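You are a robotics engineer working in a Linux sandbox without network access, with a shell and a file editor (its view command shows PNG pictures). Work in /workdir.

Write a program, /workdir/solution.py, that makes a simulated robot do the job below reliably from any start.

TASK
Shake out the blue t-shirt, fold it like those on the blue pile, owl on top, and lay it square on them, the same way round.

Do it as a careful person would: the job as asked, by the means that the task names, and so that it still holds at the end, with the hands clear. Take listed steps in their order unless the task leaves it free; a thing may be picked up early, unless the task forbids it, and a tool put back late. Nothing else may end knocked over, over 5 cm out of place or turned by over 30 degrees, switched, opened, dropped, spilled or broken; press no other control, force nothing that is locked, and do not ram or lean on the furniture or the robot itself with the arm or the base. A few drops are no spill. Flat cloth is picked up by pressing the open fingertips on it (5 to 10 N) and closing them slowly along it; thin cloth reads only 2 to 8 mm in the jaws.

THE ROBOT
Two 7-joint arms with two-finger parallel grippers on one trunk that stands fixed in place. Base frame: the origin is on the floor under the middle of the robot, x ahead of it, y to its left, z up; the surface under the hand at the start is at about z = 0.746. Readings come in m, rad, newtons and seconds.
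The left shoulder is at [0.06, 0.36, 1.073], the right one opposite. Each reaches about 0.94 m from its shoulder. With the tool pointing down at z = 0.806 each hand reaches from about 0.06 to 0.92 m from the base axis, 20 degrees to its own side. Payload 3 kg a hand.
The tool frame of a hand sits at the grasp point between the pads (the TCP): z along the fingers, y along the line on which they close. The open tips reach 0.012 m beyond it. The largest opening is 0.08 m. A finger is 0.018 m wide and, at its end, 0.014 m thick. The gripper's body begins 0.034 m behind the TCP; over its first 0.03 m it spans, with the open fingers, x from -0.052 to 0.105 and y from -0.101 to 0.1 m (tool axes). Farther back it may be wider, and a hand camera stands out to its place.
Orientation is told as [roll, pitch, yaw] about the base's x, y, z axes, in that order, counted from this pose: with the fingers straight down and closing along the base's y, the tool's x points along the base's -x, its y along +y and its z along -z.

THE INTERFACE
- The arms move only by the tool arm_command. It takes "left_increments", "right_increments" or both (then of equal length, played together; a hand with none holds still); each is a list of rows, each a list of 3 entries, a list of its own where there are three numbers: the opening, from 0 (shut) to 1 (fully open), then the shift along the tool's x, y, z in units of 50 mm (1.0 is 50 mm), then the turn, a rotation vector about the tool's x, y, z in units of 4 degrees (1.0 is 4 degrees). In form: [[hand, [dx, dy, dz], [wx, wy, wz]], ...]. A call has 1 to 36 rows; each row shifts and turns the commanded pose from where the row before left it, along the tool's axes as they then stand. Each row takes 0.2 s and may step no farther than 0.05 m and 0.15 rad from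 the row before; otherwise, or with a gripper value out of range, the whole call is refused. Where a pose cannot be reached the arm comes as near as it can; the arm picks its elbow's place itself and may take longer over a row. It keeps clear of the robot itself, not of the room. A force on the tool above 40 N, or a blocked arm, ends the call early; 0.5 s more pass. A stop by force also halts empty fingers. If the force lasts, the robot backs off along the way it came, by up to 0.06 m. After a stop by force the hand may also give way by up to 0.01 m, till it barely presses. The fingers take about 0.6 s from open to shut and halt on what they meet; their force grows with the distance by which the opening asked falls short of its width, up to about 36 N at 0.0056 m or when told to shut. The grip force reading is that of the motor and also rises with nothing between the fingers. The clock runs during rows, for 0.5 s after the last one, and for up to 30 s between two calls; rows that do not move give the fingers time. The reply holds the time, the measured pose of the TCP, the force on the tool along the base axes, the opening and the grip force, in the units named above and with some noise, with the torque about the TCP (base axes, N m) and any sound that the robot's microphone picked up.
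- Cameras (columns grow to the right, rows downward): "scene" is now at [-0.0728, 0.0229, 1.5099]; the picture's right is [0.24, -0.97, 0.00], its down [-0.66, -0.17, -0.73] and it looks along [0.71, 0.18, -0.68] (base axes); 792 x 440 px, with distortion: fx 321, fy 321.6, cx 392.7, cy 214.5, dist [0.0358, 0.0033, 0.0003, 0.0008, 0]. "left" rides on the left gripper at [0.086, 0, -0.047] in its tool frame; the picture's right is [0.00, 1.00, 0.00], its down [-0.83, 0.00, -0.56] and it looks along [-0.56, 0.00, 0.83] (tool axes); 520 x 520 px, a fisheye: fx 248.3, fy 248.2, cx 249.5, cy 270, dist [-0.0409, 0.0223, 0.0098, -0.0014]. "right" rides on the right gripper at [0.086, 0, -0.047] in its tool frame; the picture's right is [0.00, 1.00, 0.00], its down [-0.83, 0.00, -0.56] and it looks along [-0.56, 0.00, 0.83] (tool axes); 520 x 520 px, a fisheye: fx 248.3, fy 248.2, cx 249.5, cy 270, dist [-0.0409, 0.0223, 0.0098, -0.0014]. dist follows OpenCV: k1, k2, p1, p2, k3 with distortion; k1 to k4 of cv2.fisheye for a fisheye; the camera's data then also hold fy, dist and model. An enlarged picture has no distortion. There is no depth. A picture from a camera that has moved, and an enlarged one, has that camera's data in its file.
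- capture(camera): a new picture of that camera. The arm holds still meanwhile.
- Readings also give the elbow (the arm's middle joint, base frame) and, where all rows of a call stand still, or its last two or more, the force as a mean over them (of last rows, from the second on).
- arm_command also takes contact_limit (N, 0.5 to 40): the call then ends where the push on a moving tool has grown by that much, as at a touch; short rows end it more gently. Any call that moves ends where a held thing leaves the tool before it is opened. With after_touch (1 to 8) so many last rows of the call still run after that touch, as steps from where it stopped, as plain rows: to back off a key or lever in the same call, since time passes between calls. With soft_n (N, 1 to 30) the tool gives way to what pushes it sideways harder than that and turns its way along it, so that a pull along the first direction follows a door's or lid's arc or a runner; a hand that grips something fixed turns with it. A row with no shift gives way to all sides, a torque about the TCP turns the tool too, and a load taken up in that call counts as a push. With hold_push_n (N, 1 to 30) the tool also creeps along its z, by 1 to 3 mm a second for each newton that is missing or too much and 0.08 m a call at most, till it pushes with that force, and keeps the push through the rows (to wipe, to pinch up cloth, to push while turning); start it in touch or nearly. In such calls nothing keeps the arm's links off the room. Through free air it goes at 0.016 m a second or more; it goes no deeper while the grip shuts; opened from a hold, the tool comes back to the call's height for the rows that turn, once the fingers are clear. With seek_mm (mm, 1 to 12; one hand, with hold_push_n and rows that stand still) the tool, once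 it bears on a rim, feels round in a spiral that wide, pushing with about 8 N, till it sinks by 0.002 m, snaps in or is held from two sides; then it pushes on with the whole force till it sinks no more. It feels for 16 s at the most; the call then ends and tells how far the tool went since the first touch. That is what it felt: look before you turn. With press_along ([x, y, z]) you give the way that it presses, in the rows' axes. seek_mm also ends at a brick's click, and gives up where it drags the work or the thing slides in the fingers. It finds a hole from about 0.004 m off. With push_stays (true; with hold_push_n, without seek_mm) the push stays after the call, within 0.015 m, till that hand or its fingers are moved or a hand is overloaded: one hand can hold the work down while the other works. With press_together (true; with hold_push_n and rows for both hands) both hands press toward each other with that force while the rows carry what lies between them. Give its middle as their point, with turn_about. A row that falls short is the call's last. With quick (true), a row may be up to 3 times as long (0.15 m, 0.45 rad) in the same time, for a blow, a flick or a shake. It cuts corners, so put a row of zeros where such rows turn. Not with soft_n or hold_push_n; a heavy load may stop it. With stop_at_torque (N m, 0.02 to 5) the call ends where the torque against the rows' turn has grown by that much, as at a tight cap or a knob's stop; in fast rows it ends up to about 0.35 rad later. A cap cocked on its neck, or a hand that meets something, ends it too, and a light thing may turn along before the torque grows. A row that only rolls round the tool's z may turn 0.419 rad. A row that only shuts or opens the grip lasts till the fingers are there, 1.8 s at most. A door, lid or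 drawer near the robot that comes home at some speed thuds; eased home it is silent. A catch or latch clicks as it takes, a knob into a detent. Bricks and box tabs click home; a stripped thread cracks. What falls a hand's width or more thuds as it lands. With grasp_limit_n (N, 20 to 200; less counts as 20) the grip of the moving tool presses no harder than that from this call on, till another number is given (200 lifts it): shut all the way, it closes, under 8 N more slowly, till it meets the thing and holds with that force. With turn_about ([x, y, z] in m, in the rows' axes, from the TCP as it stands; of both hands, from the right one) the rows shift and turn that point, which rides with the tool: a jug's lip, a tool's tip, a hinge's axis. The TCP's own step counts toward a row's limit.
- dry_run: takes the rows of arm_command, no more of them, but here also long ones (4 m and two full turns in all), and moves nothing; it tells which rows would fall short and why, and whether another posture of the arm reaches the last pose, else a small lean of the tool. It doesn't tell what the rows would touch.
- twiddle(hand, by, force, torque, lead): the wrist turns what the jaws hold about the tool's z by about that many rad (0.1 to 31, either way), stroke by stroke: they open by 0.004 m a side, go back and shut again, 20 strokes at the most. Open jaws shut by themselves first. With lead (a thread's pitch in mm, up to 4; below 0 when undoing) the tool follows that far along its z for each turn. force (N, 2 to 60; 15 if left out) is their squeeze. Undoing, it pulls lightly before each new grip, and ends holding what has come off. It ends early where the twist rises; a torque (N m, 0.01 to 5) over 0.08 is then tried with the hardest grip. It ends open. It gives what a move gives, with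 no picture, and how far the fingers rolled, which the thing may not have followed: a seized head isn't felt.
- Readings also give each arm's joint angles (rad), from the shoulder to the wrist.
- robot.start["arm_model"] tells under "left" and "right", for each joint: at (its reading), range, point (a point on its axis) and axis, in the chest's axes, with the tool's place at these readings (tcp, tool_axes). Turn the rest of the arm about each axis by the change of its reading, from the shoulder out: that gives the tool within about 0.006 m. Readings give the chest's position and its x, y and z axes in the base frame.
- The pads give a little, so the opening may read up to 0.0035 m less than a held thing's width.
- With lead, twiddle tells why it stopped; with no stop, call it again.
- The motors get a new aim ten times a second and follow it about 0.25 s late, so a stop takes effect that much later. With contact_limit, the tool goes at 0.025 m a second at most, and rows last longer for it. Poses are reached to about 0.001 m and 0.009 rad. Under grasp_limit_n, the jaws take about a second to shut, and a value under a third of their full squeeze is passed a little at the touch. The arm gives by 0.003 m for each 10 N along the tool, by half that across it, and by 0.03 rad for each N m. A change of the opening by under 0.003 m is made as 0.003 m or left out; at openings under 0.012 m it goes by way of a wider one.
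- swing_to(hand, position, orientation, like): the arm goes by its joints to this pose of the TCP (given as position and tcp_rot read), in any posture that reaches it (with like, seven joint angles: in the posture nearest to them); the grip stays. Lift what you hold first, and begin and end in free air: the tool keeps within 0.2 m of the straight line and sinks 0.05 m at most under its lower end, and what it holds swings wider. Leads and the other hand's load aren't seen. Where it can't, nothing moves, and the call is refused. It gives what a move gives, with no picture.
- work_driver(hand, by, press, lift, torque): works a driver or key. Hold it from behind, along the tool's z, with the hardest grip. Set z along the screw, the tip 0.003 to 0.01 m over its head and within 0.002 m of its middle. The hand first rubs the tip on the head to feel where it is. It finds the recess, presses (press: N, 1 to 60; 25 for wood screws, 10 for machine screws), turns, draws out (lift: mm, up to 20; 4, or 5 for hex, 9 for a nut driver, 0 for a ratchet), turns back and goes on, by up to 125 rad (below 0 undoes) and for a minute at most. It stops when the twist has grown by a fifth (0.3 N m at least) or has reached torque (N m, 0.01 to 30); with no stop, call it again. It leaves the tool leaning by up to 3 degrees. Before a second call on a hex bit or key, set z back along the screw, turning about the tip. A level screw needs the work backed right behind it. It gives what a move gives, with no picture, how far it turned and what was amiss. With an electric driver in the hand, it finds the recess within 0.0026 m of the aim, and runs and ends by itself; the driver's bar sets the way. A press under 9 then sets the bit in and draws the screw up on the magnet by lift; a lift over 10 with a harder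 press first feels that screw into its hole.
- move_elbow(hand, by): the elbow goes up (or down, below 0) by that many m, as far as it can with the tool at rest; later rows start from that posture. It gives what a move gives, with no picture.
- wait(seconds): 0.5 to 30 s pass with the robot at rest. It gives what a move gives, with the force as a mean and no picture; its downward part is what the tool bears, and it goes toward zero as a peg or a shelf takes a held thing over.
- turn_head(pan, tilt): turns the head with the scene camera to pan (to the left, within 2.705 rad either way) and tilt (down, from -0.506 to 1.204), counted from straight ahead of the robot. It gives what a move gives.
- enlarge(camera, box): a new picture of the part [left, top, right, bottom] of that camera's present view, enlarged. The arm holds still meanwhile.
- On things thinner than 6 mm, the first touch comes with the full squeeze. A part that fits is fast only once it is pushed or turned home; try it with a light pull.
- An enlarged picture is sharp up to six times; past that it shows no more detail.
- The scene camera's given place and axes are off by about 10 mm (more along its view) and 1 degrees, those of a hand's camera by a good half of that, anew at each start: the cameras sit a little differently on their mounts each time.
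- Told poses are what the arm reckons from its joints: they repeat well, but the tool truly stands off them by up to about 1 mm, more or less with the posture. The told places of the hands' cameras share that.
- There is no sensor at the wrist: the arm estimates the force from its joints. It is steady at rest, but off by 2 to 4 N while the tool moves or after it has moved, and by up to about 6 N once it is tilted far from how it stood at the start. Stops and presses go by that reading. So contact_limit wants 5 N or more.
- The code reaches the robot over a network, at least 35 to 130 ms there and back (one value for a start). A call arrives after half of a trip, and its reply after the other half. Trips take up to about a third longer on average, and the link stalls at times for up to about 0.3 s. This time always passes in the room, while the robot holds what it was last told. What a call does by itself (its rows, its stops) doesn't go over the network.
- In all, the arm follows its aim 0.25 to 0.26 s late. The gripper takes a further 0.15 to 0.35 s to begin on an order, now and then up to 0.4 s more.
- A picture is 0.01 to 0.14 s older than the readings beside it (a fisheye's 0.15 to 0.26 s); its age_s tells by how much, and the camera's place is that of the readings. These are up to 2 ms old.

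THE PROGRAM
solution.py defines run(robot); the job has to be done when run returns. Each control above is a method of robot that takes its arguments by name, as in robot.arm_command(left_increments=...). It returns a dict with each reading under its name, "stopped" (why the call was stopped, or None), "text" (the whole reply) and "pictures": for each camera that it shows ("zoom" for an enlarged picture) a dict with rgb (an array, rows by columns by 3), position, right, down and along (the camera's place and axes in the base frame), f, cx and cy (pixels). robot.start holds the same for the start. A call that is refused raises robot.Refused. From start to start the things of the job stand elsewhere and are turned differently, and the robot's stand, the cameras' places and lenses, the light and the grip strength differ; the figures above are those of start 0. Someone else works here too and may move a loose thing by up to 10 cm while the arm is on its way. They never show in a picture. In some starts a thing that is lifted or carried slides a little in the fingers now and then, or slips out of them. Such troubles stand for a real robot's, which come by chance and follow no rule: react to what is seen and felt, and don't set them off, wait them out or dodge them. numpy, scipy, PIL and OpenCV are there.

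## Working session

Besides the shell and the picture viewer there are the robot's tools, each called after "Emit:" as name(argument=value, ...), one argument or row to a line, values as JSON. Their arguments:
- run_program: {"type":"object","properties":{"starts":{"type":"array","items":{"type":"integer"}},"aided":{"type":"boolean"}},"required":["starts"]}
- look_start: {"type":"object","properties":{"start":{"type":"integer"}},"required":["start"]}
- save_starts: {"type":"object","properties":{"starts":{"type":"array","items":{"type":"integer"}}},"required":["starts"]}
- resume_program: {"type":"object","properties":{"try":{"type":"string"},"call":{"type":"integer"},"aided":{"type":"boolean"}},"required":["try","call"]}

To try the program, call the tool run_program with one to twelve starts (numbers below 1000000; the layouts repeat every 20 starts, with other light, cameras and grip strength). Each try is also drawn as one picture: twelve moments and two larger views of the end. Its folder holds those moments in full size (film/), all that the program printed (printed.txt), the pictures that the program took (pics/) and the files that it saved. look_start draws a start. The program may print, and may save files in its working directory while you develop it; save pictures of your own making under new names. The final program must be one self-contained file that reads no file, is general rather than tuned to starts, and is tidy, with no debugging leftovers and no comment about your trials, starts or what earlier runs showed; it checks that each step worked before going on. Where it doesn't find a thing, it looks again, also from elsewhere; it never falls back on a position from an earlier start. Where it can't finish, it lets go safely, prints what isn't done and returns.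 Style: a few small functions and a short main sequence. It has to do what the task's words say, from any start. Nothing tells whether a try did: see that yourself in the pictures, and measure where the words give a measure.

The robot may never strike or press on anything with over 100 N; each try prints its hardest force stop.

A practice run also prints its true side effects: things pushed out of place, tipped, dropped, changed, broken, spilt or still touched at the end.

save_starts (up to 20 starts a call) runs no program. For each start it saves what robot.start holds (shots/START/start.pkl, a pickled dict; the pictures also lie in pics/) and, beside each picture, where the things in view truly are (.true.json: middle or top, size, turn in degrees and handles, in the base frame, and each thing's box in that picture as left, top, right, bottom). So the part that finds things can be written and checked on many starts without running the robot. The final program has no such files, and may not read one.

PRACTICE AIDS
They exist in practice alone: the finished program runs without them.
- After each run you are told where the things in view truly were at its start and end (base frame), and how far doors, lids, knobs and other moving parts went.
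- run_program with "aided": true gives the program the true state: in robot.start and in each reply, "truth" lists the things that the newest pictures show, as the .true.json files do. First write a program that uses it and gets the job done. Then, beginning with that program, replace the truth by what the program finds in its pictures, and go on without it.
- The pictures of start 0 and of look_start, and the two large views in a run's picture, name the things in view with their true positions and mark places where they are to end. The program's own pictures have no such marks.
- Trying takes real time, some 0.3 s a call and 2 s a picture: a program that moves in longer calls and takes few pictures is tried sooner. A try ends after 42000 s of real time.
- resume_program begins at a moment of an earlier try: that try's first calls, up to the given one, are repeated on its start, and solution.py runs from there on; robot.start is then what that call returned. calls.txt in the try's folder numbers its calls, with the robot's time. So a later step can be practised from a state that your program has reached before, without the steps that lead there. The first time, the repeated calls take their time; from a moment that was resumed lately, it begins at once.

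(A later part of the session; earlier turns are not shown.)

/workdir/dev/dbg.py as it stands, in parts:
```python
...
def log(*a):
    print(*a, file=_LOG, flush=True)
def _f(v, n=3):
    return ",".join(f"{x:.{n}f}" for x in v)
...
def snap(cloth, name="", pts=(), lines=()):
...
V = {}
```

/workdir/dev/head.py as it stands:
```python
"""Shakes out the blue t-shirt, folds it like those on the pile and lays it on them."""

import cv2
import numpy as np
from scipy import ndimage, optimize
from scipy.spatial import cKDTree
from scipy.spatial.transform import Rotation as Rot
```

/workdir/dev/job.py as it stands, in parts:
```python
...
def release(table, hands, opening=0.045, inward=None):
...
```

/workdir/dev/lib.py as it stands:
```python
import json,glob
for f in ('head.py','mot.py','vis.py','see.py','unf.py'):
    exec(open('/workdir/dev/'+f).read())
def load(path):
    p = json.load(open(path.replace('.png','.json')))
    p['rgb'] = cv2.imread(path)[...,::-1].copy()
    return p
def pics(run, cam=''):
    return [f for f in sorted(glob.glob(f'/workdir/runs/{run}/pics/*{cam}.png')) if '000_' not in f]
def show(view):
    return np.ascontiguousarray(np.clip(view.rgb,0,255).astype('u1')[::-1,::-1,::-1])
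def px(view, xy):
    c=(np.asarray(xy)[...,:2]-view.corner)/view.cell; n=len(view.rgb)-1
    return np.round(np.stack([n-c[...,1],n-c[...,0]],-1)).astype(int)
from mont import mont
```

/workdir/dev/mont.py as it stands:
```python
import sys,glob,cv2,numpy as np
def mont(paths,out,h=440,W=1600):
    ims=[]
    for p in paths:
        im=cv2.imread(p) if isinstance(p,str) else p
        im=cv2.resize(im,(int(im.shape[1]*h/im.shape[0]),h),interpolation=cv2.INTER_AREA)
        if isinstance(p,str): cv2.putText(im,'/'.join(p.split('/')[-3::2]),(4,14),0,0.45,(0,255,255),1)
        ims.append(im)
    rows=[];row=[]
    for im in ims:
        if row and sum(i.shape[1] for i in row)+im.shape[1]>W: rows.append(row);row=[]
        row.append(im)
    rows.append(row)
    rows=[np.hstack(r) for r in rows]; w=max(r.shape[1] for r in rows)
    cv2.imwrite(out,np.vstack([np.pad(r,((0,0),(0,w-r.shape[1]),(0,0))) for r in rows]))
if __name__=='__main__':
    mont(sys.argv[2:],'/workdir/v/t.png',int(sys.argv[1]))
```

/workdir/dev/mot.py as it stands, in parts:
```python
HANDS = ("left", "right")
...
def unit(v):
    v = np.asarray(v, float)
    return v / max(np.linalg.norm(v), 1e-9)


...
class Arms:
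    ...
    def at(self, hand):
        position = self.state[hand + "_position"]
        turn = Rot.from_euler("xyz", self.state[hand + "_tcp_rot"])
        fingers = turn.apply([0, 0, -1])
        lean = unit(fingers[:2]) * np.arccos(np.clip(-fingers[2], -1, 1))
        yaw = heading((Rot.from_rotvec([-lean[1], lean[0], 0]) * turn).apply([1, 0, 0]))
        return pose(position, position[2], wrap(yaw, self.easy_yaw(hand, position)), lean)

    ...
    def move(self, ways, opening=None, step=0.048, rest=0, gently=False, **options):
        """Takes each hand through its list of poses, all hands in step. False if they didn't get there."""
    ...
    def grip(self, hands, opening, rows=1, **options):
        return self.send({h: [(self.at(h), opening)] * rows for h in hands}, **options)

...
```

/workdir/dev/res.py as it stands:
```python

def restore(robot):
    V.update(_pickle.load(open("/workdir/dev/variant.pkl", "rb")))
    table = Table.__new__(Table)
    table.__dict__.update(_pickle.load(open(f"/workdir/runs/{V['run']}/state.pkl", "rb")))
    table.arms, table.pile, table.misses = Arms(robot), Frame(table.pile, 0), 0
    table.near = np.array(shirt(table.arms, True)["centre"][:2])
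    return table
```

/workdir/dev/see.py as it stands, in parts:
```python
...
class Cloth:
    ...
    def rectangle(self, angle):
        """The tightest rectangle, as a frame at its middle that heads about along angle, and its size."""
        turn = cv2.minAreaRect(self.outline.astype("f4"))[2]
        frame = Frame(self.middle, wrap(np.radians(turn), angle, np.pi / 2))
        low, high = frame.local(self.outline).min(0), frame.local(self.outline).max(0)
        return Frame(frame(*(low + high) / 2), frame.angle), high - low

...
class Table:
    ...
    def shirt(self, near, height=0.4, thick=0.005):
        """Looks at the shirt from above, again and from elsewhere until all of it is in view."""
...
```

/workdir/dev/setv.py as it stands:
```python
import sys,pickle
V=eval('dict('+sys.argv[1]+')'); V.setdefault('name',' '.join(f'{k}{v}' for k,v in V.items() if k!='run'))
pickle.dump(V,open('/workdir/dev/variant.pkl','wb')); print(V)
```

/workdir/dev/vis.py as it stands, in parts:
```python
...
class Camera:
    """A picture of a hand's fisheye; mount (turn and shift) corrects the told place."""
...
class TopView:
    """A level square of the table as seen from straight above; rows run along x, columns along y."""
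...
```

View /workdir/v/t.png

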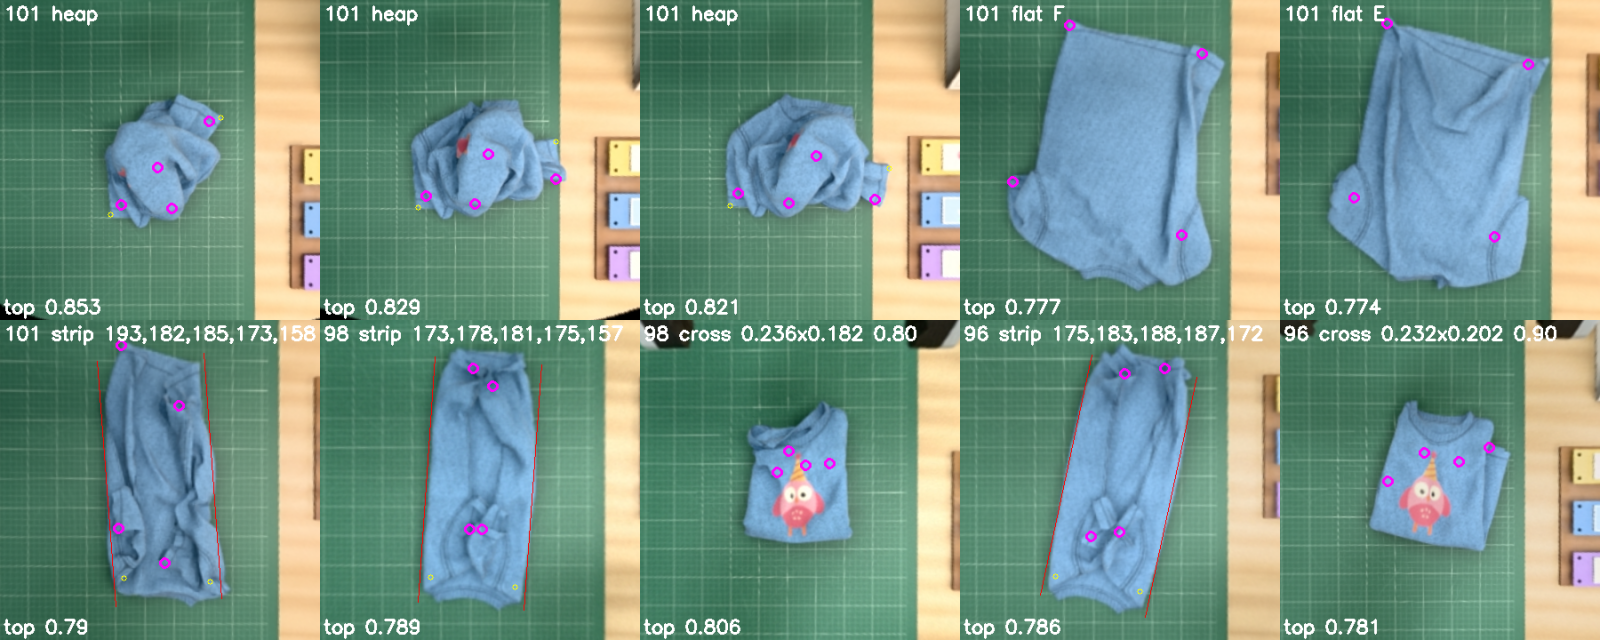

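```bash
cd /workdir/dev
grep -n swing ../runs/027_start96/calls.txt | cut -c1-500; grep -H ' swi ' ../runs/02[67]_start*/log.txt | sed -E 's/.*runs.//; s/F[-0-9,]+ w[0-9.]+ //g' | cut -c1-130; python3 - <<'E'
import pickle,glob
s=pickle.load(open(sorted(glob.glob('/workdir/shots/*/start.pkl'))[0],'rb'))
for h in ('left','right'):
    m=s['arm_model'][h]
    print(h, {k:v for k,v in m.items()})
E
```

```text
182:182 455.5 s swing_to
026_start84/log.txt:[125 swi 2s t=267]  l:0.476,0.114,1.042 0.00,-0.29,-0.00 e1.39 q0.2,-0.0,0.2
026_start85/log.txt:[122 swi 3s t=267]  l:0.483,0.101,1.042 -0.00,-0.30,0.00 e1.39 q0.2,0.0,0.3
026_start86/log.txt:[120 swi 2s t=259]  l:0.478,0.110,1.040 0.00,-0.30,0.01 e1.39 q0.3,0.0,0.2
026_start87/log.txt:[115 swi 2s t=256]  l:0.492,0.100,1.042 -0.00,-0.30,0.01 e1.38 q0.4,0.1,0.1
026_start88/log.txt:[118 swi 2s t=267]  l:0.483,0.099,1.044 0.00,-0.30,-0.00 e1.39 q0.2,0.0,0.3
026_start89/log.txt:[111 swi 2s t=236]  l:0.477,0.100,1.042 0.00,-0.30,0.00 e1.39 q-1.9,-0.0,2.4
026_start90/log.txt:[121 swi 2s t=281]  l:0.486,0.101,1.043 0.01,-0.31,0.00 e1.39 q0.3,0.0,0.2
026_start91/log.txt:[120 swi 2s t=247]  l:0.485,0.114,1.041 -0.00,-0.30,0.00 e1.39 q0.3,0.0,0.2
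026_start92/log.txt:[118 swi 2s t=258]  l:0.480,0.099,1.043 0.00,-0.30,-0.00 e1.39 q0.3,0.0,0.2
026_start93/log.txt:[123 swi 2s t=266]  l:0.477,0.099,1.042 -0.00,-0.30,-0.01 e1.39 q0.3,0.0,0.3
026_start94/log.txt:[110 swi 3s t=261]  l:0.490,0.100,1.043 0.00,-0.30,0.00 e1.39 q0.2,0.0,0.3
026_start95/log.txt:[112 swi 1s t=251]  l:0.530,0.099,1.044 -0.00,-0.30,0.00 e1.37 q0.3,0.2,0.2
027_start100/log.txt:[183 swi 1s t=452]  l:0.468,0.206,1.042 0.00,-0.30,-0.00 e1.40 q-0.1,-0.1,0.4
027_start102/log.txt:[188 swi 1s t=462]  l:0.488,0.111,1.042 0.00,-0.30,0.00 e1.39 q0.3,0.0,0.2
027_start103/log.txt:[183 swi 2s t=454]  l:0.538,0.099,1.041 -0.00,-0.30,0.00 e1.37 q0.4,0.2,0.0
027_start104/log.txt:[187 swi 2s t=467]  l:0.483,0.112,1.042 0.00,-0.30,0.00 e1.39 q-2.4,-0.0,2.9
027_start105/log.txt:[170 swi 3s t=423]  l:0.477,0.099,1.044 0.00,-0.30,0.00 e1.39 q-2.3,-0.0,2.8
027_start107/log.txt:[182 swi 2s t=447]  l:0.474,0.100,1.043 -0.00,-0.30,-0.01 e1.39 q-1.8,-0.0,2.3
027_start96/log.txt:[182 swi 2s t=456]  l:0.478,0.112,1.042 -0.00,-0.30,-0.00 e1.39 q-1.9,-0.0,2.4
027_start97/log.txt:[174 swi 1s t=421]  l:0.528,0.102,1.043 0.00,-0.30,0.00 e1.37 q0.3,0.1,0.2
027_start99/log.txt:[181 swi 2s t=453]  l:0.482,0.099,1.040 0.00,-0.30,0.01 e1.39 q0.3,0.0,0.2
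left {'at': [0.08168, -0.52063, 0.06283, 2.74104, 0.04084, 0.92293, 0.11537], 'range': [[-2.86234, 2.86234], [-1.72788, 1.72788], [-2.86234, 2.86234], [0.10472, 3.03687], [-2.86234, 2.86234], [-0.57596, 3.12414], [-3.64774, 2.07694]], 'point': [[0.06, 0.36, 0.0], [0.06, 0.36, 0.0], [-0.0967, 0.3728, 0.2741], [-0.0259, 0.3618, 0.3151], [0.3271, 0.3188, 0.1483], [0.3271, 0.3188, 0.1483], [0.4143, 0.3089, 0.0411]], 'axis': [[0.0, 0.0, -1.0], [0.0816, 0.9967, 0.0], [0.4958, -0.0406, -0.8675], [0.1356, 0.9903, 0.0312], [-0.791, 0.0893, 0.6052], [0.1111, 0.9938, -0.0014], [0.0023, 0.0011, 1.0]], 'slides': [False, False, False, False, False, False, False], 'tcp': [0.414, 0.3087, -0.0589], 'tool_axes': [[-1.0, -0.0041, 0.0023], [-0.0041, 1.0, -0.0011], [-0.0023, -0.0011, -1.0]]}
right {'at': [0.3379, 0.22026, 0.07261, 1.95861, -0.01937, 0.96325, 0.4194], 'range': [[-2.86234, 2.86234], [-1.72788, 1.72788], [-2.86234, 2.86234], [0.10472, 3.03687], [-2.86234, 2.86234], [-0.57596, 3.12414], [-3.64774, 2.07694]], 'point': [[0.06, -0.36, 0.0], [0.06, -0.36, 0.0], [0.1251, -0.3371, 0.3084], [0.1989, -0.3049, 0.2904], [0.5305, -0.1587, 0.139], [0.5305, -0.1587, 0.139], [0.6109, -0.1228, 0.032]], 'axis': [[0.0, 0.0, 1.0], [-0.3314, 0.9435, 0.0], [0.2061, 0.0724, 0.9759], [-0.3973, 0.9176, 0.0158], [0.7499, 0.3346, -0.5707], [-0.4075, 0.9132, -0.0001], [0.0001, 0.0, -1.0]], 'slides': [False, False, False, False, False, False, False], 'tcp': [0.6109, -0.1228, -0.068], 'tool_axes': [[-1.0, -0.0003, -0.0001], [-0.0003, 1.0, 0.0], [0.0001, 0.0, -1.0]]}
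```

```bash
cd /workdir/dev; grep -E '^\[' ../runs/027_start106/log.txt | grep -v cap | head -75 | sed -E 's/F[-0-9,]+ w[0-9.]+ //g; s/ [0-9]+s t=[0-9]+//; s/0\.([0-9][0-9])[0-9]/.\1/g' | cut -c1-150 | awk '{k=$0; sub(/^[^]]*\]/,"",k); if(k!=p)print; p=k}' | head -60
```

```text
[1 arm]  r:.44,-.50,1.096 0.00,0.00,0.00 e1.39 q-0.0,-0.4,-0.3
[2 arm]  l:.55,.33,1.246 -0.00,-0.29,0.00 e1.39 q0.0,0.0,0.0
[4 arm]  l:.42,.31,.77 0.01,-0.00,-0.00 e1.36 q0.1,0.3,0.0
[5 arm]  l:.42,.31,.76 0.01,-0.00,-0.00 e1.35 q0.1,0.3,0.0
[6 arm] stopped in row 27 (left hand): the force on the tool changed by as much as was asked; the commanded pose now lies on the row's lin l:.42,.31,.
[7 arm]  r:.42,-.35,1.042 -0.00,0.00,-0.00 e1.39 q0.1,-0.6,-0.0
[8 arm]  l:.48,.23,1.052 -0.00,-0.30,-0.00 e1.40 q0.1,-0.1,0.1
[10 arm]  l:.46,.23,.87 -0.00,-0.11,0.01 e1.39 q0.1,0.0,0.2
[12 arm]  l:.44,.21,.95 -1.10,-0.18,0.35 e1.39 q0.2,-0.1,0.3
[14 arm]  l:.40,.21,.95 -2.40,0.15,0.13 e1.40 q0.3,-0.4,0.1
[16 arm]  l:.41,.70,1.044 0.00,-0.00,-0.00 e1.40 q-0.4,-0.1,-0.4
[17 arm]  r:.49,.23,1.052 0.00,-0.26,0.06 e1.23 q0.7,0.8,0.4
[19 arm]  r:.46,.23,.87 -0.00,-0.10,0.00 e1.23 q0.7,0.8,0.3
[21 arm]  r:.44,.26,.95 1.10,-0.08,-0.20 e1.20 q0.8,0.9,0.4
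[23 arm]  r:.40,.26,.95 2.40,0.15,-0.14 e1.26 q0.7,0.7,0.6
[25 arm]  r:.41,-.35,1.041 -0.01,-0.00,0.00 e1.38 q-0.2,-0.6,0.2
[26 arm]  l:.79,.13,1.074 0.01,0.00,-0.09 e1.24 q0.2,0.8,0.1
[28 arm]  l:.77,.04,.76 -1.15,0.00,-0.00 e1.11 q0.3,1.2,0.2
[29 arm]  l:.77,.04,.75 -1.15,0.01,-0.00 e1.11 q0.3,1.2,0.2
[31 arm]  l:.71,.01,.75 -1.68,-0.01,-0.00 e1.16 q0.3,1.1,0.3
[33 arm]  l:.71,.01,.85 -1.68,-0.01,-0.00 e1.21 q0.2,0.9,0.4
[34 arm]  l:.79,.14,1.074 -0.00,-0.00,-0.08 e1.25 q0.2,0.8,0.1
[36 arm]  l:.65,.31,.96 -1.35,0.00,-0.00 e1.35 q-0.1,0.3,0.2 r:.73,-.06,.96 1.79,0.00,-0.00 e1.25 q0.2,0.8,0.4
[37 arm]  l:.67,.24,.76 -1.35,0.00,0.00 e1.25 q0.0,0.7,0.2 r:.72,.02,.76 1.79,-0.00,0.00 e1.13 q0.3,1.1,0.3
[38 arm]  l:.67,.24,.75 -1.35,0.01,0.00 e1.25 q0.0,0.7,0.2 r:.72,.02,.75 1.79,0.00,0.01 e1.13 q0.3,1.2,0.3
[39 arm]  l:.67,.24,.75 -1.35,0.01,-0.00 e1.25 q0.0,0.7,0.2 r:.72,.02,.75 1.79,0.01,0.00 e1.13 q0.3,1.2,0.3
[40 arm]  l:.66,.28,.90 -1.35,-0.00,-0.00 e1.33 q-0.1,0.4,0.3 r:.73,-.01,.90 1.79,0.00,0.00 e1.22 q0.2,0.9,0.4
[41 arm]  l:.67,.35,1.155 -1.76,-0.00,-0.00 e1.37 q-0.2,0.2,0.3 r:.60,-.04,1.156 1.39,0.00,0.00 e1.36 q0.2,0.2,0.4
[42 arm]  l:.67,.35,1.135 -1.76,0.01,0.00 e1.37 q-0.2,0.2,0.3 r:.60,-.04,1.135 1.39,-0.00,-0.00 e1.36 q0.2,0.2,0.4
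[43 arm]  l:.76,.33,1.094 -1.75,-0.00,0.00 e1.31 q-0.2,0.5,0.3 r:.69,-.06,1.094 1.39,0.00,0.00 e1.32 q0.2,0.5,0.3
[44 arm]  l:.44,.39,.77 -1.75,-0.00,0.00 e1.35 q-0.3,0.3,0.1 r:.36,-.00,.77 1.39,-0.00,-0.00 e1.33 q0.5,0.4,0.3
[45 arm]  l:.44,.39,.77 -1.76,-0.00,0.00 e1.35 q-0.3,0.3,0.1 r:.36,-.00,.77 1.39,-0.00,-0.00 e1.33 q0.5,0.4,0.3
[46 arm]  l:.44,.40,.87 -1.76,-0.00,0.00 e1.39 q-0.4,-0.1,0.3 r:.36,-.00,.87 1.39,-0.00,-0.00 e1.37 q0.4,0.1,0.5
[47 arm]  r:.41,-.35,1.041 -0.00,-0.00,0.01 e1.38 q-0.2,-0.6,0.2
[48 arm]  l:.60,.17,1.143 0.00,-0.30,-0.00 e1.36 q-0.1,0.3,0.5
[50 arm]  l:.69,.25,.76 -1.92,0.00,-0.00 e1.23 q-0.3,0.9,0.5 r:.60,.01,.76 1.22,0.00,-0.00 e1.23 q0.3,0.8,0.3
[51 arm]  l:.69,.25,.75 -1.92,-0.00,0.00 e1.22 q-0.3,0.9,0.5 r:.60,.01,.75 1.22,-0.00,-0.00 e1.22 q0.3,0.8,0.3
[52 arm]  l:.69,.25,.75 -1.93,0.00,0.00 e1.22 q-0.3,0.9,0.5 r:.60,.01,.75 1.22,0.00,-0.00 e1.23 q0.3,0.8,0.3
[53 arm]  l:.48,.31,1.050 -1.75,0.00,-0.01 e1.39 q-0.6,-0.4,0.7 r:.43,.05,1.051 1.39,-0.00,-0.00 e1.38 q0.2,0.1,0.6
[54 arm]  l:.32,.34,1.196 -1.75,-0.00,-0.00 e1.31 q-0.5,-1.0,0.3 r:.28,.08,1.195 1.39,0.00,0.00 e1.40 q0.3,-0.3,0.7
[55 arm]  l:.75,.26,.76 -1.76,0.00,0.00 e1.19 q-0.3,1.0,0.5 r:.70,.00,.76 1.39,0.00,-0.00 e1.16 q0.3,1.1,0.3
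[56 arm]  l:.75,.26,.76 -1.76,0.00,0.00 e1.19 q-0.3,1.0,0.5 r:.70,.00,.76 1.39,0.00,0.00 e1.15 q0.3,1.1,0.3
[57 arm]  l:.75,.26,.86 -1.76,0.00,0.00 e1.24 q-0.3,0.8,0.6 r:.71,.00,.86 1.39,0.00,0.00 e1.21 q0.2,0.9,0.4
[58 arm]  r:.42,-.35,1.042 0.00,0.01,0.01 e1.38 q-0.2,-0.6,0.2
[59 arm]  l:.60,.17,1.143 0.01,-0.30,0.00 e1.36 q-0.2,0.3,0.5
[61 arm]  l:.76,.27,.76 -1.77,0.00,0.00 e1.17 q-0.3,1.0,0.5 r:.71,.00,.76 1.38,0.00,-0.00 e1.14 q0.3,1.1,0.4
[62 arm]  l:.76,.26,.75 -1.77,-0.00,0.00 e1.17 q-0.3,1.1,0.5 r:.71,.00,.75 1.38,-0.00,-0.00 e1.14 q0.3,1.1,0.4
[63 arm]  l:.76,.26,.75 -1.77,0.00,0.00 e1.17 q-0.3,1.0,0.5 r:.71,.00,.75 1.38,-0.01,-0.00 e1.14 q0.3,1.1,0.4
[64 arm]  l:.48,.32,1.049 -1.75,-0.00,-0.01 e1.38 q-0.7,-0.5,0.8 r:.43,.05,1.049 1.39,-0.00,0.01 e1.38 q0.2,0.1,0.7
[65 arm]  l:.34,.44,1.195 -1.76,-0.00,-0.00 e1.34 q-0.7,-0.9,0.3 r:.29,.18,1.194 1.39,0.00,-0.00 e1.38 q0.4,0.1,0.8
[66 arm]  l:.75,.27,.76 -1.75,0.00,0.00 e1.18 q-0.3,1.0,0.5 r:.70,.00,.76 1.39,-0.00,-0.00 e1.16 q0.2,1.1,0.4
[68 arm]  l:.76,.27,.86 -1.75,0.00,0.00 e1.24 q-0.4,0.8,0.6 r:.70,.00,.86 1.39,-0.00,-0.00 e1.21 q0.2,0.9,0.5
[69 arm]  r:.41,-.34,1.042 0.00,0.00,0.00 e1.38 q-0.3,-0.6,0.3
[70 arm]  l:.60,.17,1.144 -0.00,-0.30,-0.00 e1.36 q-0.2,0.3,0.6
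[72 arm]  l:.77,.27,.76 -1.74,0.01,0.00 e1.17 q-0.3,1.1,0.5 r:.72,-.00,.76 1.39,0.00,-0.00 e1.14 q0.2,1.1,0.4
[73 arm]  l:.77,.27,.75 -1.74,0.00,0.00 e1.16 q-0.3,1.1,0.5 r:.72,-.00,.75 1.39,-0.00,-0.00 e1.13 q0.2,1.2,0.4
[74 arm]  l:.77,.27,.75 -1.74,0.00,0.00 e1.16 q-0.3,1.1,0.5 r:.72,-.00,.75 1.39,0.01,-0.00 e1.13 q0.2,1.2,0.4
[75 arm]  l:.48,.32,1.050 -1.76,0.00,0.00 e1.38 q-0.7,-0.5,0.8 r:.43,.04,1.050 1.39,-0.00,0.00 e1.38 q0.1,0.1,0.7
[76 arm]  l:.33,.35,1.194 -1.75,-0.00,-0.00 e1.30 q-0.6,-1.0,0.4 r:.28,.08,1.195 1.38,-0.00,-0.00 e1.39 q0.2,-0.3,0.8
[77 arm]  l:.75,.27,.76 -1.76,0.00,-0.00 e1.18 q-0.3,1.0,0.6 r:.70,-.00,.76 1.38,-0.00,-0.00 e1.16 q0.2,1.1,0.4
```

```bash
cd /workdir/dev; python3 - <<'E'
import glob,cv2,re
from lib import *
ims=[cv2.imread(glob.glob(f'../runs/026_start{s}/snap*lay1.png')[0]) for s in range(84,95)]
f=pics('027_start101','left'); print([x[-12:] for x in f[:11]])
p=load(f[8]); v=TopView(Camera(p),[0.53,0.28],0.27,0.747); ims.append(show(v))
mont(ims,'/workdir/v/t.png',400,1620)
E
```

```text
['003_left.png', '012_left.png', '014_left.png', '017_left.png', '019_left.png', '035_left.png', '047_left.png', '059_left.png', '077_left.png', '092_left.png', '106_left.png']
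```

View /workdir/v/t.png

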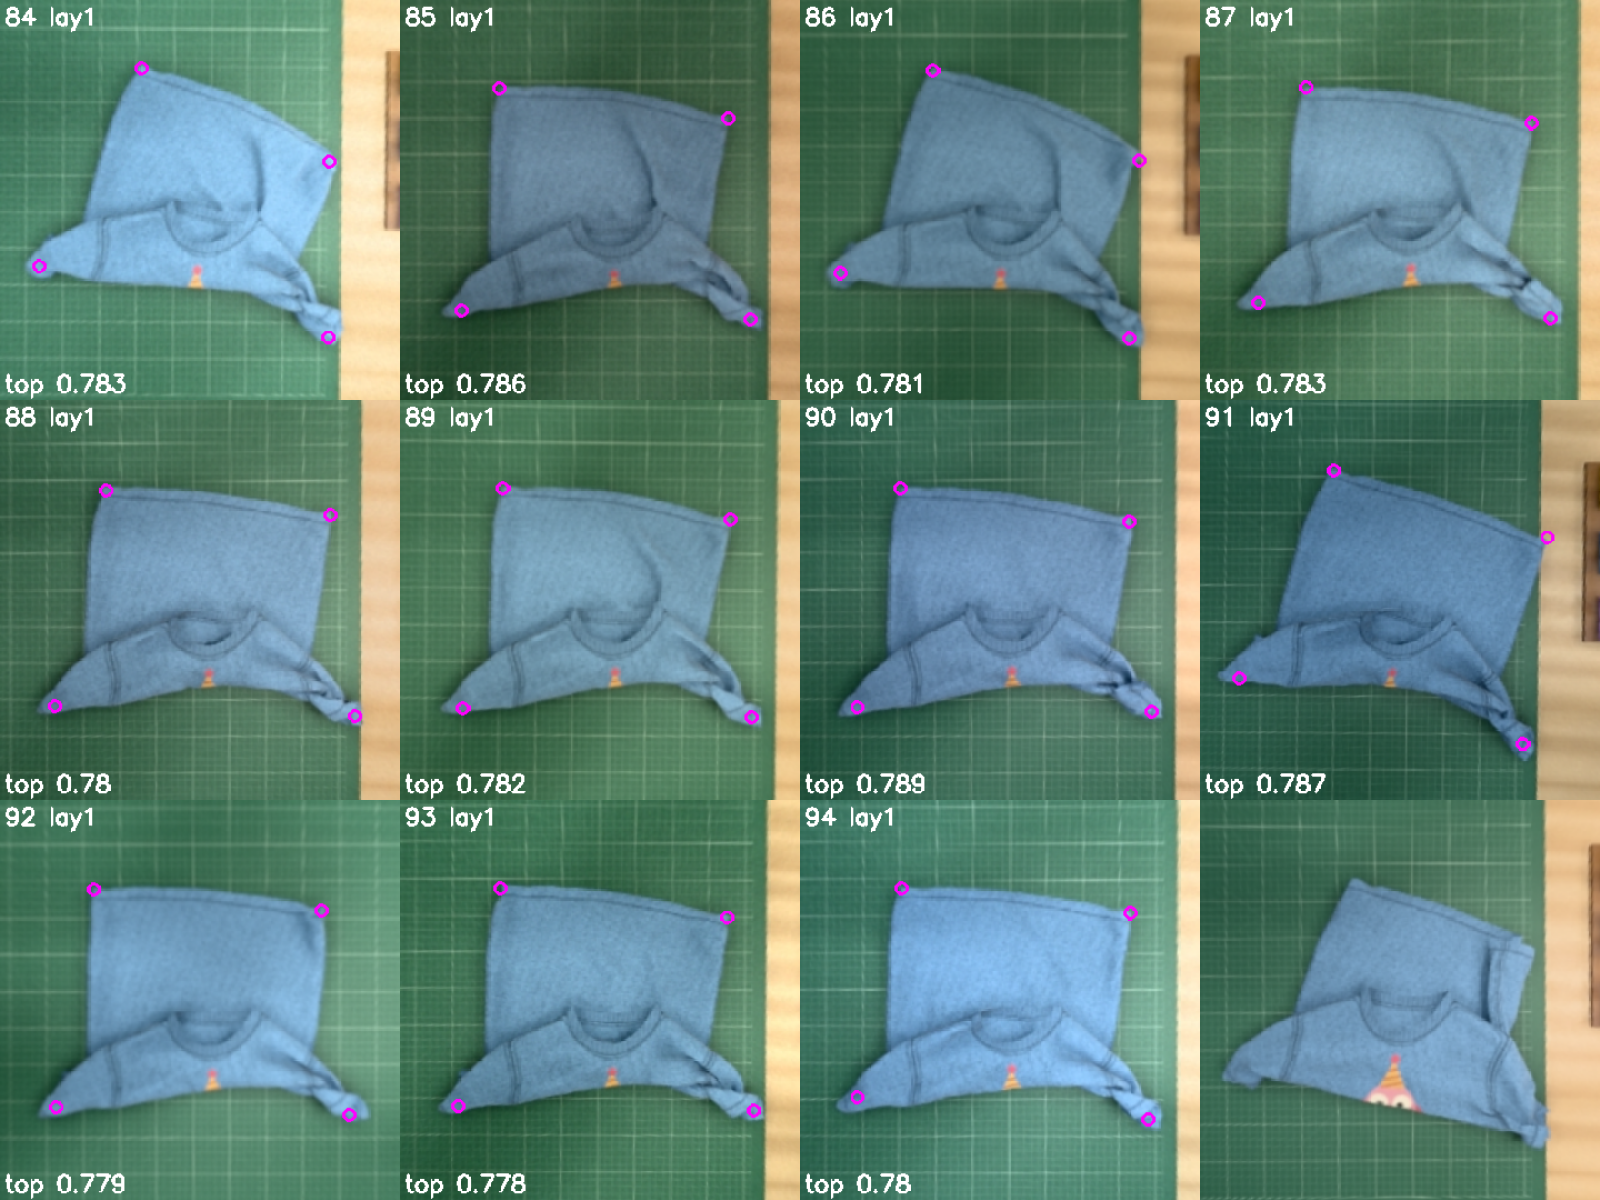

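```bash
cd /workdir/dev; python3 - <<'E'
import re,glob,numpy as np,cv2
from mont import mont
for s in (93,95,89,90,84):
    L=open(f'../runs/026_start{s}/log.txt').read().split('\n')
    out=[]
    for i,l in enumerate(L):
        if l.startswith('snap') and re.search('side|strip|cross|dragged|end',l):
            T=[x for x in L[:i] if x.startswith('    T')][-1].split()
            c=np.array([[float(a) for a in t.split(',')] for t in T[2:6]]); N=np.array([float(a) for a in T[T.index('N')+1].split(',')])
            out.append(l.split()[2][:8]+' R%+.0f,%+.0f L%+.0f,%+.0f'%tuple(1000*np.r_[(c[2]-N)[:2],(c[3]-N)[:2]]))
    print(s,' | '.join(out))
ims=[]
for s in (95,90):
    for f in sorted(glob.glob(f'../runs/026_start{s}/snap*.png')):
        if re.search(r'side1.1|side-1.0|side-1.1|strip',f): ims.append(cv2.imread(f)[150:360,60:330])
mont(ims,'/workdir/v/t.png',312,1620)
E
```

```text
93 side1.0 R+101,-231 L+109,+226 | side1.1 R+100,-233 L+115,-32 | side1.2 R+93,-236 L+117,-35 | side-1.0 R+93,-236 L+117,-35 | side-1.1 R+102,+50 L+115,-22 | side-1.2 R+109,+46 L+118,-26 | strip R+109,+46 L+118,-26 | cross R-98,-60 L-96,+38 | dragged R-92,-60 L-91,+38 | end R-87,-72 L-88,+45
95 side1.0 R+97,-227 L+88,+242 | side1.1 R+93,-231 L+95,-61 | side-1.0 R+93,-231 L+95,-61 | side-1.1 R+97,+58 L+96,-41 | side-1.2 R+101,+55 L+98,-44 | strip R+101,+55 L+98,-44 | cross R+17,+14 L+16,-50 | dragged R-77,+5 L-81,-59 | end R-81,+2 L-81,-50
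89 side1.0 R+93,-230 L+94,+229 | side1.1 R+94,-233 L+88,-54 | side-1.0 R+94,-233 L+88,-54 | side-1.1 R+106,+35 L+86,-55 | side-1.2 R+110,+34 L+86,-55 | strip R+110,+34 L+86,-55 | cross R-68,-67 L-34,-40 | dragged R-79,-60 L-43,-39 | end R-101,-81 L-65,-49
90 side1.0 R+115,-153 L+110,+214 | side1.1 R+116,-152 L+126,-35 | side1.2 R+113,-157 L+124,-38 | side-1.0 R+113,-157 L+124,-38 | side-1.1 R+114,-49 L+124,-29 | side-1.2 R+115,-49 L+125,-30 | strip R+115,-49 L+125,-30 | cross R-83,-59 L-110,-38 | dragged R-88,-50 L-113,-26 | end R-85,-113 L-97,-49
84 side1.0 R+102,-181 L+137,+206 | side1.1 R+102,-184 L+107,-44 | side1.2 R+97,-191 L+111,-46 | side-1.0 R+97,-191 L+111,-46 | side-1.1 R+112,-14 L+116,-31 | side-1.2 R+114,-15 L+116,-31 | strip R+114,-15 L+116,-31 | cross R-124,-62 L-105,-7 | dragged R-112,-77 L-101,-20 | end R-110,-106 L-86,-29
```

View /workdir/v/t.png

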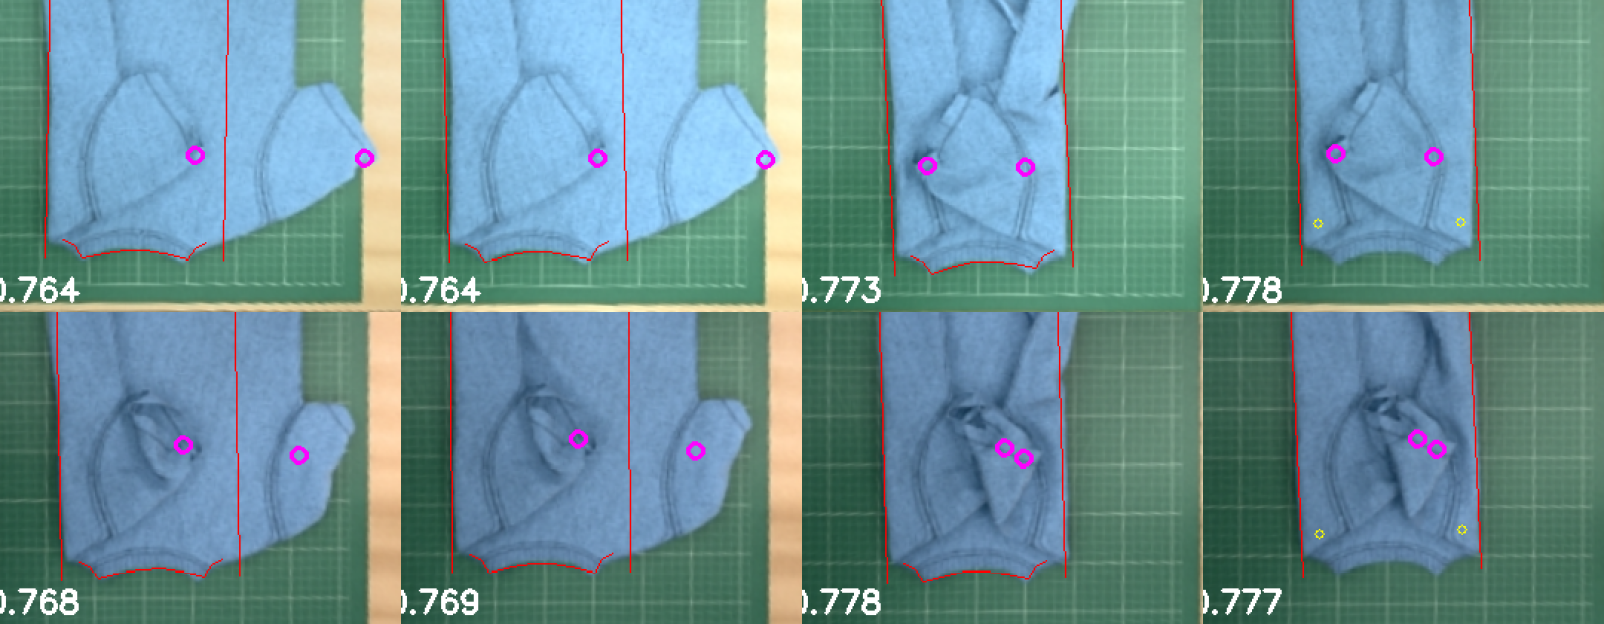

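```bash
cd /workdir/dev
for s in 95 88; do grep -B6 'snap.*cross' ../runs/026_start$s/log.txt | grep '^\[' | sed -E 's/F[-0-9,]+ //g; s/ e1.*r:/ r:/' | cut -c1-140; done; tail -9 ../runs/026_start90/log.txt | grep '^\[' | cut -c1-100
cat > x28.py <<'E'

def run(robot):
    table = restore(robot)
    arms = table.arms
    ahead = unit(np.array([[0, 1], [-1, 0]]) @ (arms.at("left") - arms.at("right"))[:2])
    def go(*steps, opening=None, step=0.03):
        arms.move({h: [arms.at(h) + np.r_[u * ahead, z, 0, lean * ahead] for u, z, lean in steps] for h in HANDS}, opening, step=step)
    k = V["k"]
    if k == 0:
        release(table, HANDS, 0.04)
    if k == 1:
        arms.grip(HANDS, 0.04)
        go((0.05, 0.0, 0), (0.07, 0.08, 0))
    if k == 2:
        go((0.0, 0.02, 0))
        release(table, HANDS, 0.04)
    if k == 3:
        go((0.005, 0.0, -0.3))
        release(table, HANDS, 0.04)
    if k == 4:
        arms.grip(HANDS, 0.04)
        go((0.01, 0.05, 0), (-0.06, 0.05, 0), (-0.06, 0.005, 0), (0.04, 0.0, 0), (0.05, 0.08, 0))
    cloth = table.shirt(table.near, 0.3, 0.016)
    snap(cloth, f"end {V['name']} " + _f(cloth.rectangle(0)[1]))
E
./build.sh head.py mot.py vis.py see.py unf.py fold.py dbg.py job.py res.py x28.py; python3 setv.py 'run="026_start95",k=1'
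```

```text
[94 arm 90s t=212]  l:0.733,0.146,0.778 -1.54,-0.41,-0.19 w40.3 r:0.744,0.002,0.778 1.60,-0.18,0.31 w39.7 e1.10 q0.1,1.3,0.6
[95 arm 15s t=213]  l:0.733,0.147,0.879 -1.54,-0.41,-0.19 w40.3 r:0.744,0.002,0.878 1.60,-0.18,0.30 w39.7 e1.16 q0.1,1.1,0.6
[96 arm 11s t=217]  r:0.420,-0.408,1.042 0.00,0.00,0.00 w39.7 e1.38 q-0.5,-0.6,0.4
[97 arm 2s t=220]  l:0.711,0.072,1.042 0.01,-0.25,-0.02 w80.0 e1.24 q0.3,0.8,0.1
[98 cap 1s t=220] taken
[100 arm 29s t=225]  l:0.733,0.187,0.776 -1.50,-0.46,-0.19 w40.2 r:0.747,0.045,0.779 1.65,-0.09,0.36 w39.7 e1.10 q0.2,1.3,0.5
[101 arm 14s t=226]  l:0.733,0.188,0.876 -1.50,-0.46,-0.19 w40.2 r:0.747,0.046,0.878 1.65,-0.09,0.36 w39.7 e1.16 q0.2,1.1,0.5
[102 arm 9s t=230]  r:0.419,-0.365,1.042 -0.00,0.00,-0.00 w39.7 e1.38 q-0.4,-0.6,0.3
[103 arm 2s t=234]  l:0.715,0.109,1.043 0.00,-0.29,-0.01 w79.9 e1.24 q0.3,0.8,0.0
[104 cap 1s t=234] taken
[129 arm 6s t=300]  l:0.403,0.706,0.908 0.02,-0.00,-0.00 F1,-1,-1 w67.5 e1.38 q-0.3,0.1,-0.5
[130 arm 1s t=303]  l:0.467,0.622,1.063 0.00,-0.30,0.00 F-0,-1,-1 w79.5 e1.39 q-0.2,-0.0,-0.3
[131 cap 1s t=303] taken
[132 arm 2s t=307]  l:0.419,0.422,0.886 1.57,0.00,0.20 F0,0,0 w79.5 e1.40 q-0.2,-0.2,0.1
[133 cap 1s t=307] taken
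[134 arm 2s t=311]  l:0.420,0.572,1.042 -0.00,0.00,-0.01 F1,-0,-2 w79.5 e1.39 q0.0,-0.4,-0.5
built
{'run': '026_start95', 'k': 1, 'name': 'k1'}
```

Emit:
resume_program(
  try="026_start95",
  call=93,
  aided=true,
)

```text
start 95: the program ran to its end; ended at 221 s after 5 calls; force stops 0; side effects: none; picture: runs/028_start95/film.png
truly, at the start (base frame, m): blue t-shirt middle [0.706, -0.018, 0.774], its own corners (two of the hem, then the upper outer ends) [[0.627, -0.007, 0.743], [0.7, -0.013, 0.743], [0.735, -0.125, 0.743], [0.667, 0.068, 0.743]], the middle of its top edge [0.784, -0.057, 0.747], 21% lying open; purple album page middle [0.574, -0.305, 0.756], turned -90.0 degrees; blue album page middle [0.662, -0.305, 0.756], turned -90.0 degrees; spacer strip middle [0.712, -0.4, 0.755], turned -90.0 degrees; yellow album page middle [0.75, -0.305, 0.756], turned -90.0 degrees; album back cover middle [0.602, -0.5, 0.767], turned -90.0 degrees; spacer strip middle [0.712, -0.45, 0.755], turned -90.0 degrees; spacer strip middle [0.712, -0.5, 0.755], turned -90.0 degrees; yellow napkin middle [0.712, 0.584, 0.766], its own corners [[0.737, 0.68, 0.768], [0.704, 0.579, 0.742], [0.766, 0.484, 0.742], [0.778, 0.65, 0.742]], 29% lying open
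truly, at the end (base frame, m): blue t-shirt middle [0.681, 0.072, 0.755], its own corners (two of the hem, then the upper outer ends) [[0.758, 0.127, 0.748], [0.747, 0.056, 0.754], [0.722, 0.087, 0.749], [0.722, 0.024, 0.755]], the middle of its top edge [0.801, 0.088, 0.744], 28% lying open; purple album page middle [0.574, -0.305, 0.756], turned -90.0 degrees; album back cover middle [0.602, -0.5, 0.767], turned -90.0 degrees; blue album page middle [0.662, -0.305, 0.756], turned -90.0 degrees; spacer strip middle [0.712, -0.4, 0.755], turned -90.0 degrees; spacer strip middle [0.712, -0.45, 0.755], turned -90.0 degrees; spacer strip middle [0.712, -0.5, 0.755], turned -90.0 degrees; yellow album page middle [0.75, -0.305, 0.756], turned -90.0 degrees
```

```bash
cd /workdir/dev; python3 setv.py 'run="026_start95",k=2'
```

```text
{'run': '026_start95', 'k': 2, 'name': 'k2'}
```

Emit:
resume_program(
  try="026_start95",
  call=93,
  aided=true,
)

```text
start 95: the program ran to its end; ended at 218 s after 6 calls; force stops 0; side effects: none; picture: runs/029_start95/film.png
truly, at the start (base frame, m): blue t-shirt middle [0.706, -0.018, 0.774], its own corners (two of the hem, then the upper outer ends) [[0.627, -0.007, 0.743], [0.7, -0.013, 0.743], [0.735, -0.125, 0.743], [0.667, 0.068, 0.743]], the middle of its top edge [0.784, -0.057, 0.747], 21% lying open; purple album page middle [0.574, -0.305, 0.756], turned -90.0 degrees; blue album page middle [0.662, -0.305, 0.756], turned -90.0 degrees; spacer strip middle [0.712, -0.4, 0.755], turned -90.0 degrees; yellow album page middle [0.75, -0.305, 0.756], turned -90.0 degrees; album back cover middle [0.602, -0.5, 0.767], turned -90.0 degrees; spacer strip middle [0.712, -0.45, 0.755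], turned -90.0 degrees; spacer strip middle [0.712, -0.5, 0.755], turned -90.0 degrees; yellow napkin middle [0.712, 0.584, 0.766], its own corners [[0.737, 0.68, 0.768], [0.704, 0.579, 0.742], [0.766, 0.484, 0.742], [0.778, 0.65, 0.742]], 29% lying open
truly, at the end (base frame, m): blue t-shirt middle [0.682, 0.071, 0.755], its own corners (two of the hem, then the upper outer ends) [[0.758, 0.128, 0.749], [0.749, 0.053, 0.756], [0.722, 0.087, 0.749], [0.722, 0.023, 0.755]], the middle of its top edge [0.801, 0.085, 0.744], 28% lying open; purple album page middle [0.574, -0.305, 0.756], turned -90.0 degrees; album back cover middle [0.602, -0.5, 0.767], turned -90.0 degrees; blue album page middle [0.662, -0.305, 0.756], turned -90.0 degrees; spacer strip middle [0.712, -0.4, 0.755], turned -90.0 degrees; spacer strip middle [0.712, -0.45, 0.755], turned -90.0 degrees; spacer strip middle [0.712, -0.5, 0.755], turned -90.0 degrees; yellow album page middle [0.75, -0.305, 0.756], turned -90.0 degrees
```

```bash
cd /workdir/dev; python3 setv.py 'run="026_start95",k=4'
```

```text
{'run': '026_start95', 'k': 4, 'name': 'k4'}
```

Emit:
resume_program(
  try="026_start95",
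  call=93,
  aided=true,
)

```text
start 95: the program ran to its end; ended at 222 s after 5 calls; force stops 0; side effects: none; picture: runs/030_start95/film.png
truly, at the start (base frame, m): blue t-shirt middle [0.706, -0.018, 0.774], its own corners (two of the hem, then the upper outer ends) [[0.627, -0.007, 0.743], [0.7, -0.013, 0.743], [0.735, -0.125, 0.743], [0.667, 0.068, 0.743]], the middle of its top edge [0.784, -0.057, 0.747], 21% lying open; purple album page middle [0.574, -0.305, 0.756], turned -90.0 degrees; blue album page middle [0.662, -0.305, 0.756], turned -90.0 degrees; spacer strip middle [0.712, -0.4, 0.755], turned -90.0 degrees; yellow album page middle [0.75, -0.305, 0.756], turned -90.0 degrees; album back cover middle [0.602, -0.5, 0.767], turned -90.0 degrees; spacer strip middle [0.712, -0.45, 0.755], turned -90.0 degrees; spacer strip middle [0.712, -0.5, 0.755], turned -90.0 degrees; yellow napkin middle [0.712, 0.584, 0.766], its own corners [[0.737, 0.68, 0.768], [0.704, 0.579, 0.742], [0.766, 0.484, 0.742], [0.778, 0.65, 0.742]], 29% lying open
truly, at the end (base frame, m): blue t-shirt middle [0.736, 0.091, 0.755], its own corners (two of the hem, then the upper outer ends) [[0.827, 0.121, 0.745], [0.791, 0.05, 0.755], [0.776, 0.092, 0.749], [0.756, 0.031, 0.755]], the middle of its top edge [0.852, 0.065, 0.758], 29% lying open; purple album page middle [0.574, -0.305, 0.756], turned -90.0 degrees; album back cover middle [0.602, -0.5, 0.767], turned -90.0 degrees; blue album page middle [0.662, -0.305, 0.756], turned -90.0 degrees; spacer strip middle [0.712, -0.4, 0.755], turned -90.0 degrees; spacer strip middle [0.712, -0.45, 0.755], turned -90.0 degrees; spacer strip middle [0.712, -0.5, 0.755], turned -90.0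 degrees; yellow album page middle [0.75, -0.305, 0.756], turned -90.0 degrees
```

```bash
cd /workdir/dev; python3 setv.py 'run="026_start95",k=0'
```

```text
{'run': '026_start95', 'k': 0, 'name': 'k0'}
```

Emit:
resume_program(
  try="026_start95",
  call=93,
  aided=true,
)

```text
start 95: the program ran to its end; ended at 221 s after 5 calls; force stops 0; side effects: none; picture: runs/031_start95/film.png
truly, at the start (base frame, m): blue t-shirt middle [0.706, -0.018, 0.774], its own corners (two of the hem, then the upper outer ends) [[0.627, -0.007, 0.743], [0.7, -0.013, 0.743], [0.735, -0.125, 0.743], [0.667, 0.068, 0.743]], the middle of its top edge [0.784, -0.057, 0.747], 21% lying open; purple album page middle [0.574, -0.305, 0.756], turned -90.0 degrees; blue album page middle [0.662, -0.305, 0.756], turned -90.0 degrees; spacer strip middle [0.712, -0.4, 0.755], turned -90.0 degrees; yellow album page middle [0.75, -0.305, 0.756], turned -90.0 degrees; album back cover middle [0.602, -0.5, 0.767], turned -90.0 degrees; spacer strip middle [0.712, -0.45, 0.755], turned -90.0 degrees; spacer strip middle [0.712, -0.5, 0.755], turned -90.0 degrees; yellow napkin middle [0.712, 0.584, 0.766], its own corners [[0.737, 0.68, 0.768], [0.704, 0.579, 0.742], [0.766, 0.484, 0.742], [0.778, 0.65, 0.742]], 29% lying open
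truly, at the end (base frame, m): blue t-shirt middle [0.678, 0.07, 0.757], its own corners (two of the hem, then the upper outer ends) [[0.758, 0.126, 0.749], [0.748, 0.053, 0.756], [0.722, 0.087, 0.749], [0.721, 0.023, 0.755]], the middle of its top edge [0.709, 0.073, 0.778], 24% lying open; purple album page middle [0.574, -0.305, 0.756], turned -90.0 degrees; album back cover middle [0.602, -0.5, 0.767], turned -90.0 degrees; blue album page middle [0.662, -0.305, 0.756], turned -90.0 degrees; spacer strip middle [0.712, -0.4, 0.755], turned -90.0 degrees; spacer strip middle [0.712, -0.45, 0.755], turned -90.0 degrees; spacer strip middle [0.712, -0.5, 0.755], turned -90.0 degrees; yellow album page middle [0.75, -0.305, 0.756], turned -90.0 degrees
```

```bash
cd /workdir/dev; cat > ev.py <<'E'
import sys,glob,cv2
from mont import mont
ims=[cv2.imread(f)[70:290,70:290] for r in sys.argv[1:] for f in sorted(glob.glob(f'../runs/{r}_start*/snap*.png'))]
mont(ims,'/workdir/v/t.png',320,1620)
E
python3 ev.py 028 029 030 031; grep -h -E '^snap' ../runs/02[89]_*/log.txt ../runs/03[01]_*/log.txt; grep -h ' T ' ../runs/02[89]_*/log.txt ../runs/03[01]_*/log.txt | sed 's/.*mid//'
```

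```text
snap 1 end k1 0.240,0.183
snap 1 end k2 0.238,0.181
snap 1 end k4 0.237,0.183
snap 1 end k0 0.205,0.181
 0.687,0.079,0.755 size 0.176,0.220,0.161 N 0.801,0.088,0.744 open 0.28 top 0.781
 0.689,0.078,0.758 size 0.176,0.221,0.159 N 0.801,0.085,0.744 open 0.28 top 0.781
 0.746,0.094,0.754 size 0.226,0.158,0.209 N 0.852,0.065,0.758 open 0.29 top 0.781
 0.668,0.072,0.752 size 0.176,0.169,0.183 N 0.709,0.073,0.778 open 0.24 top 0.805
```

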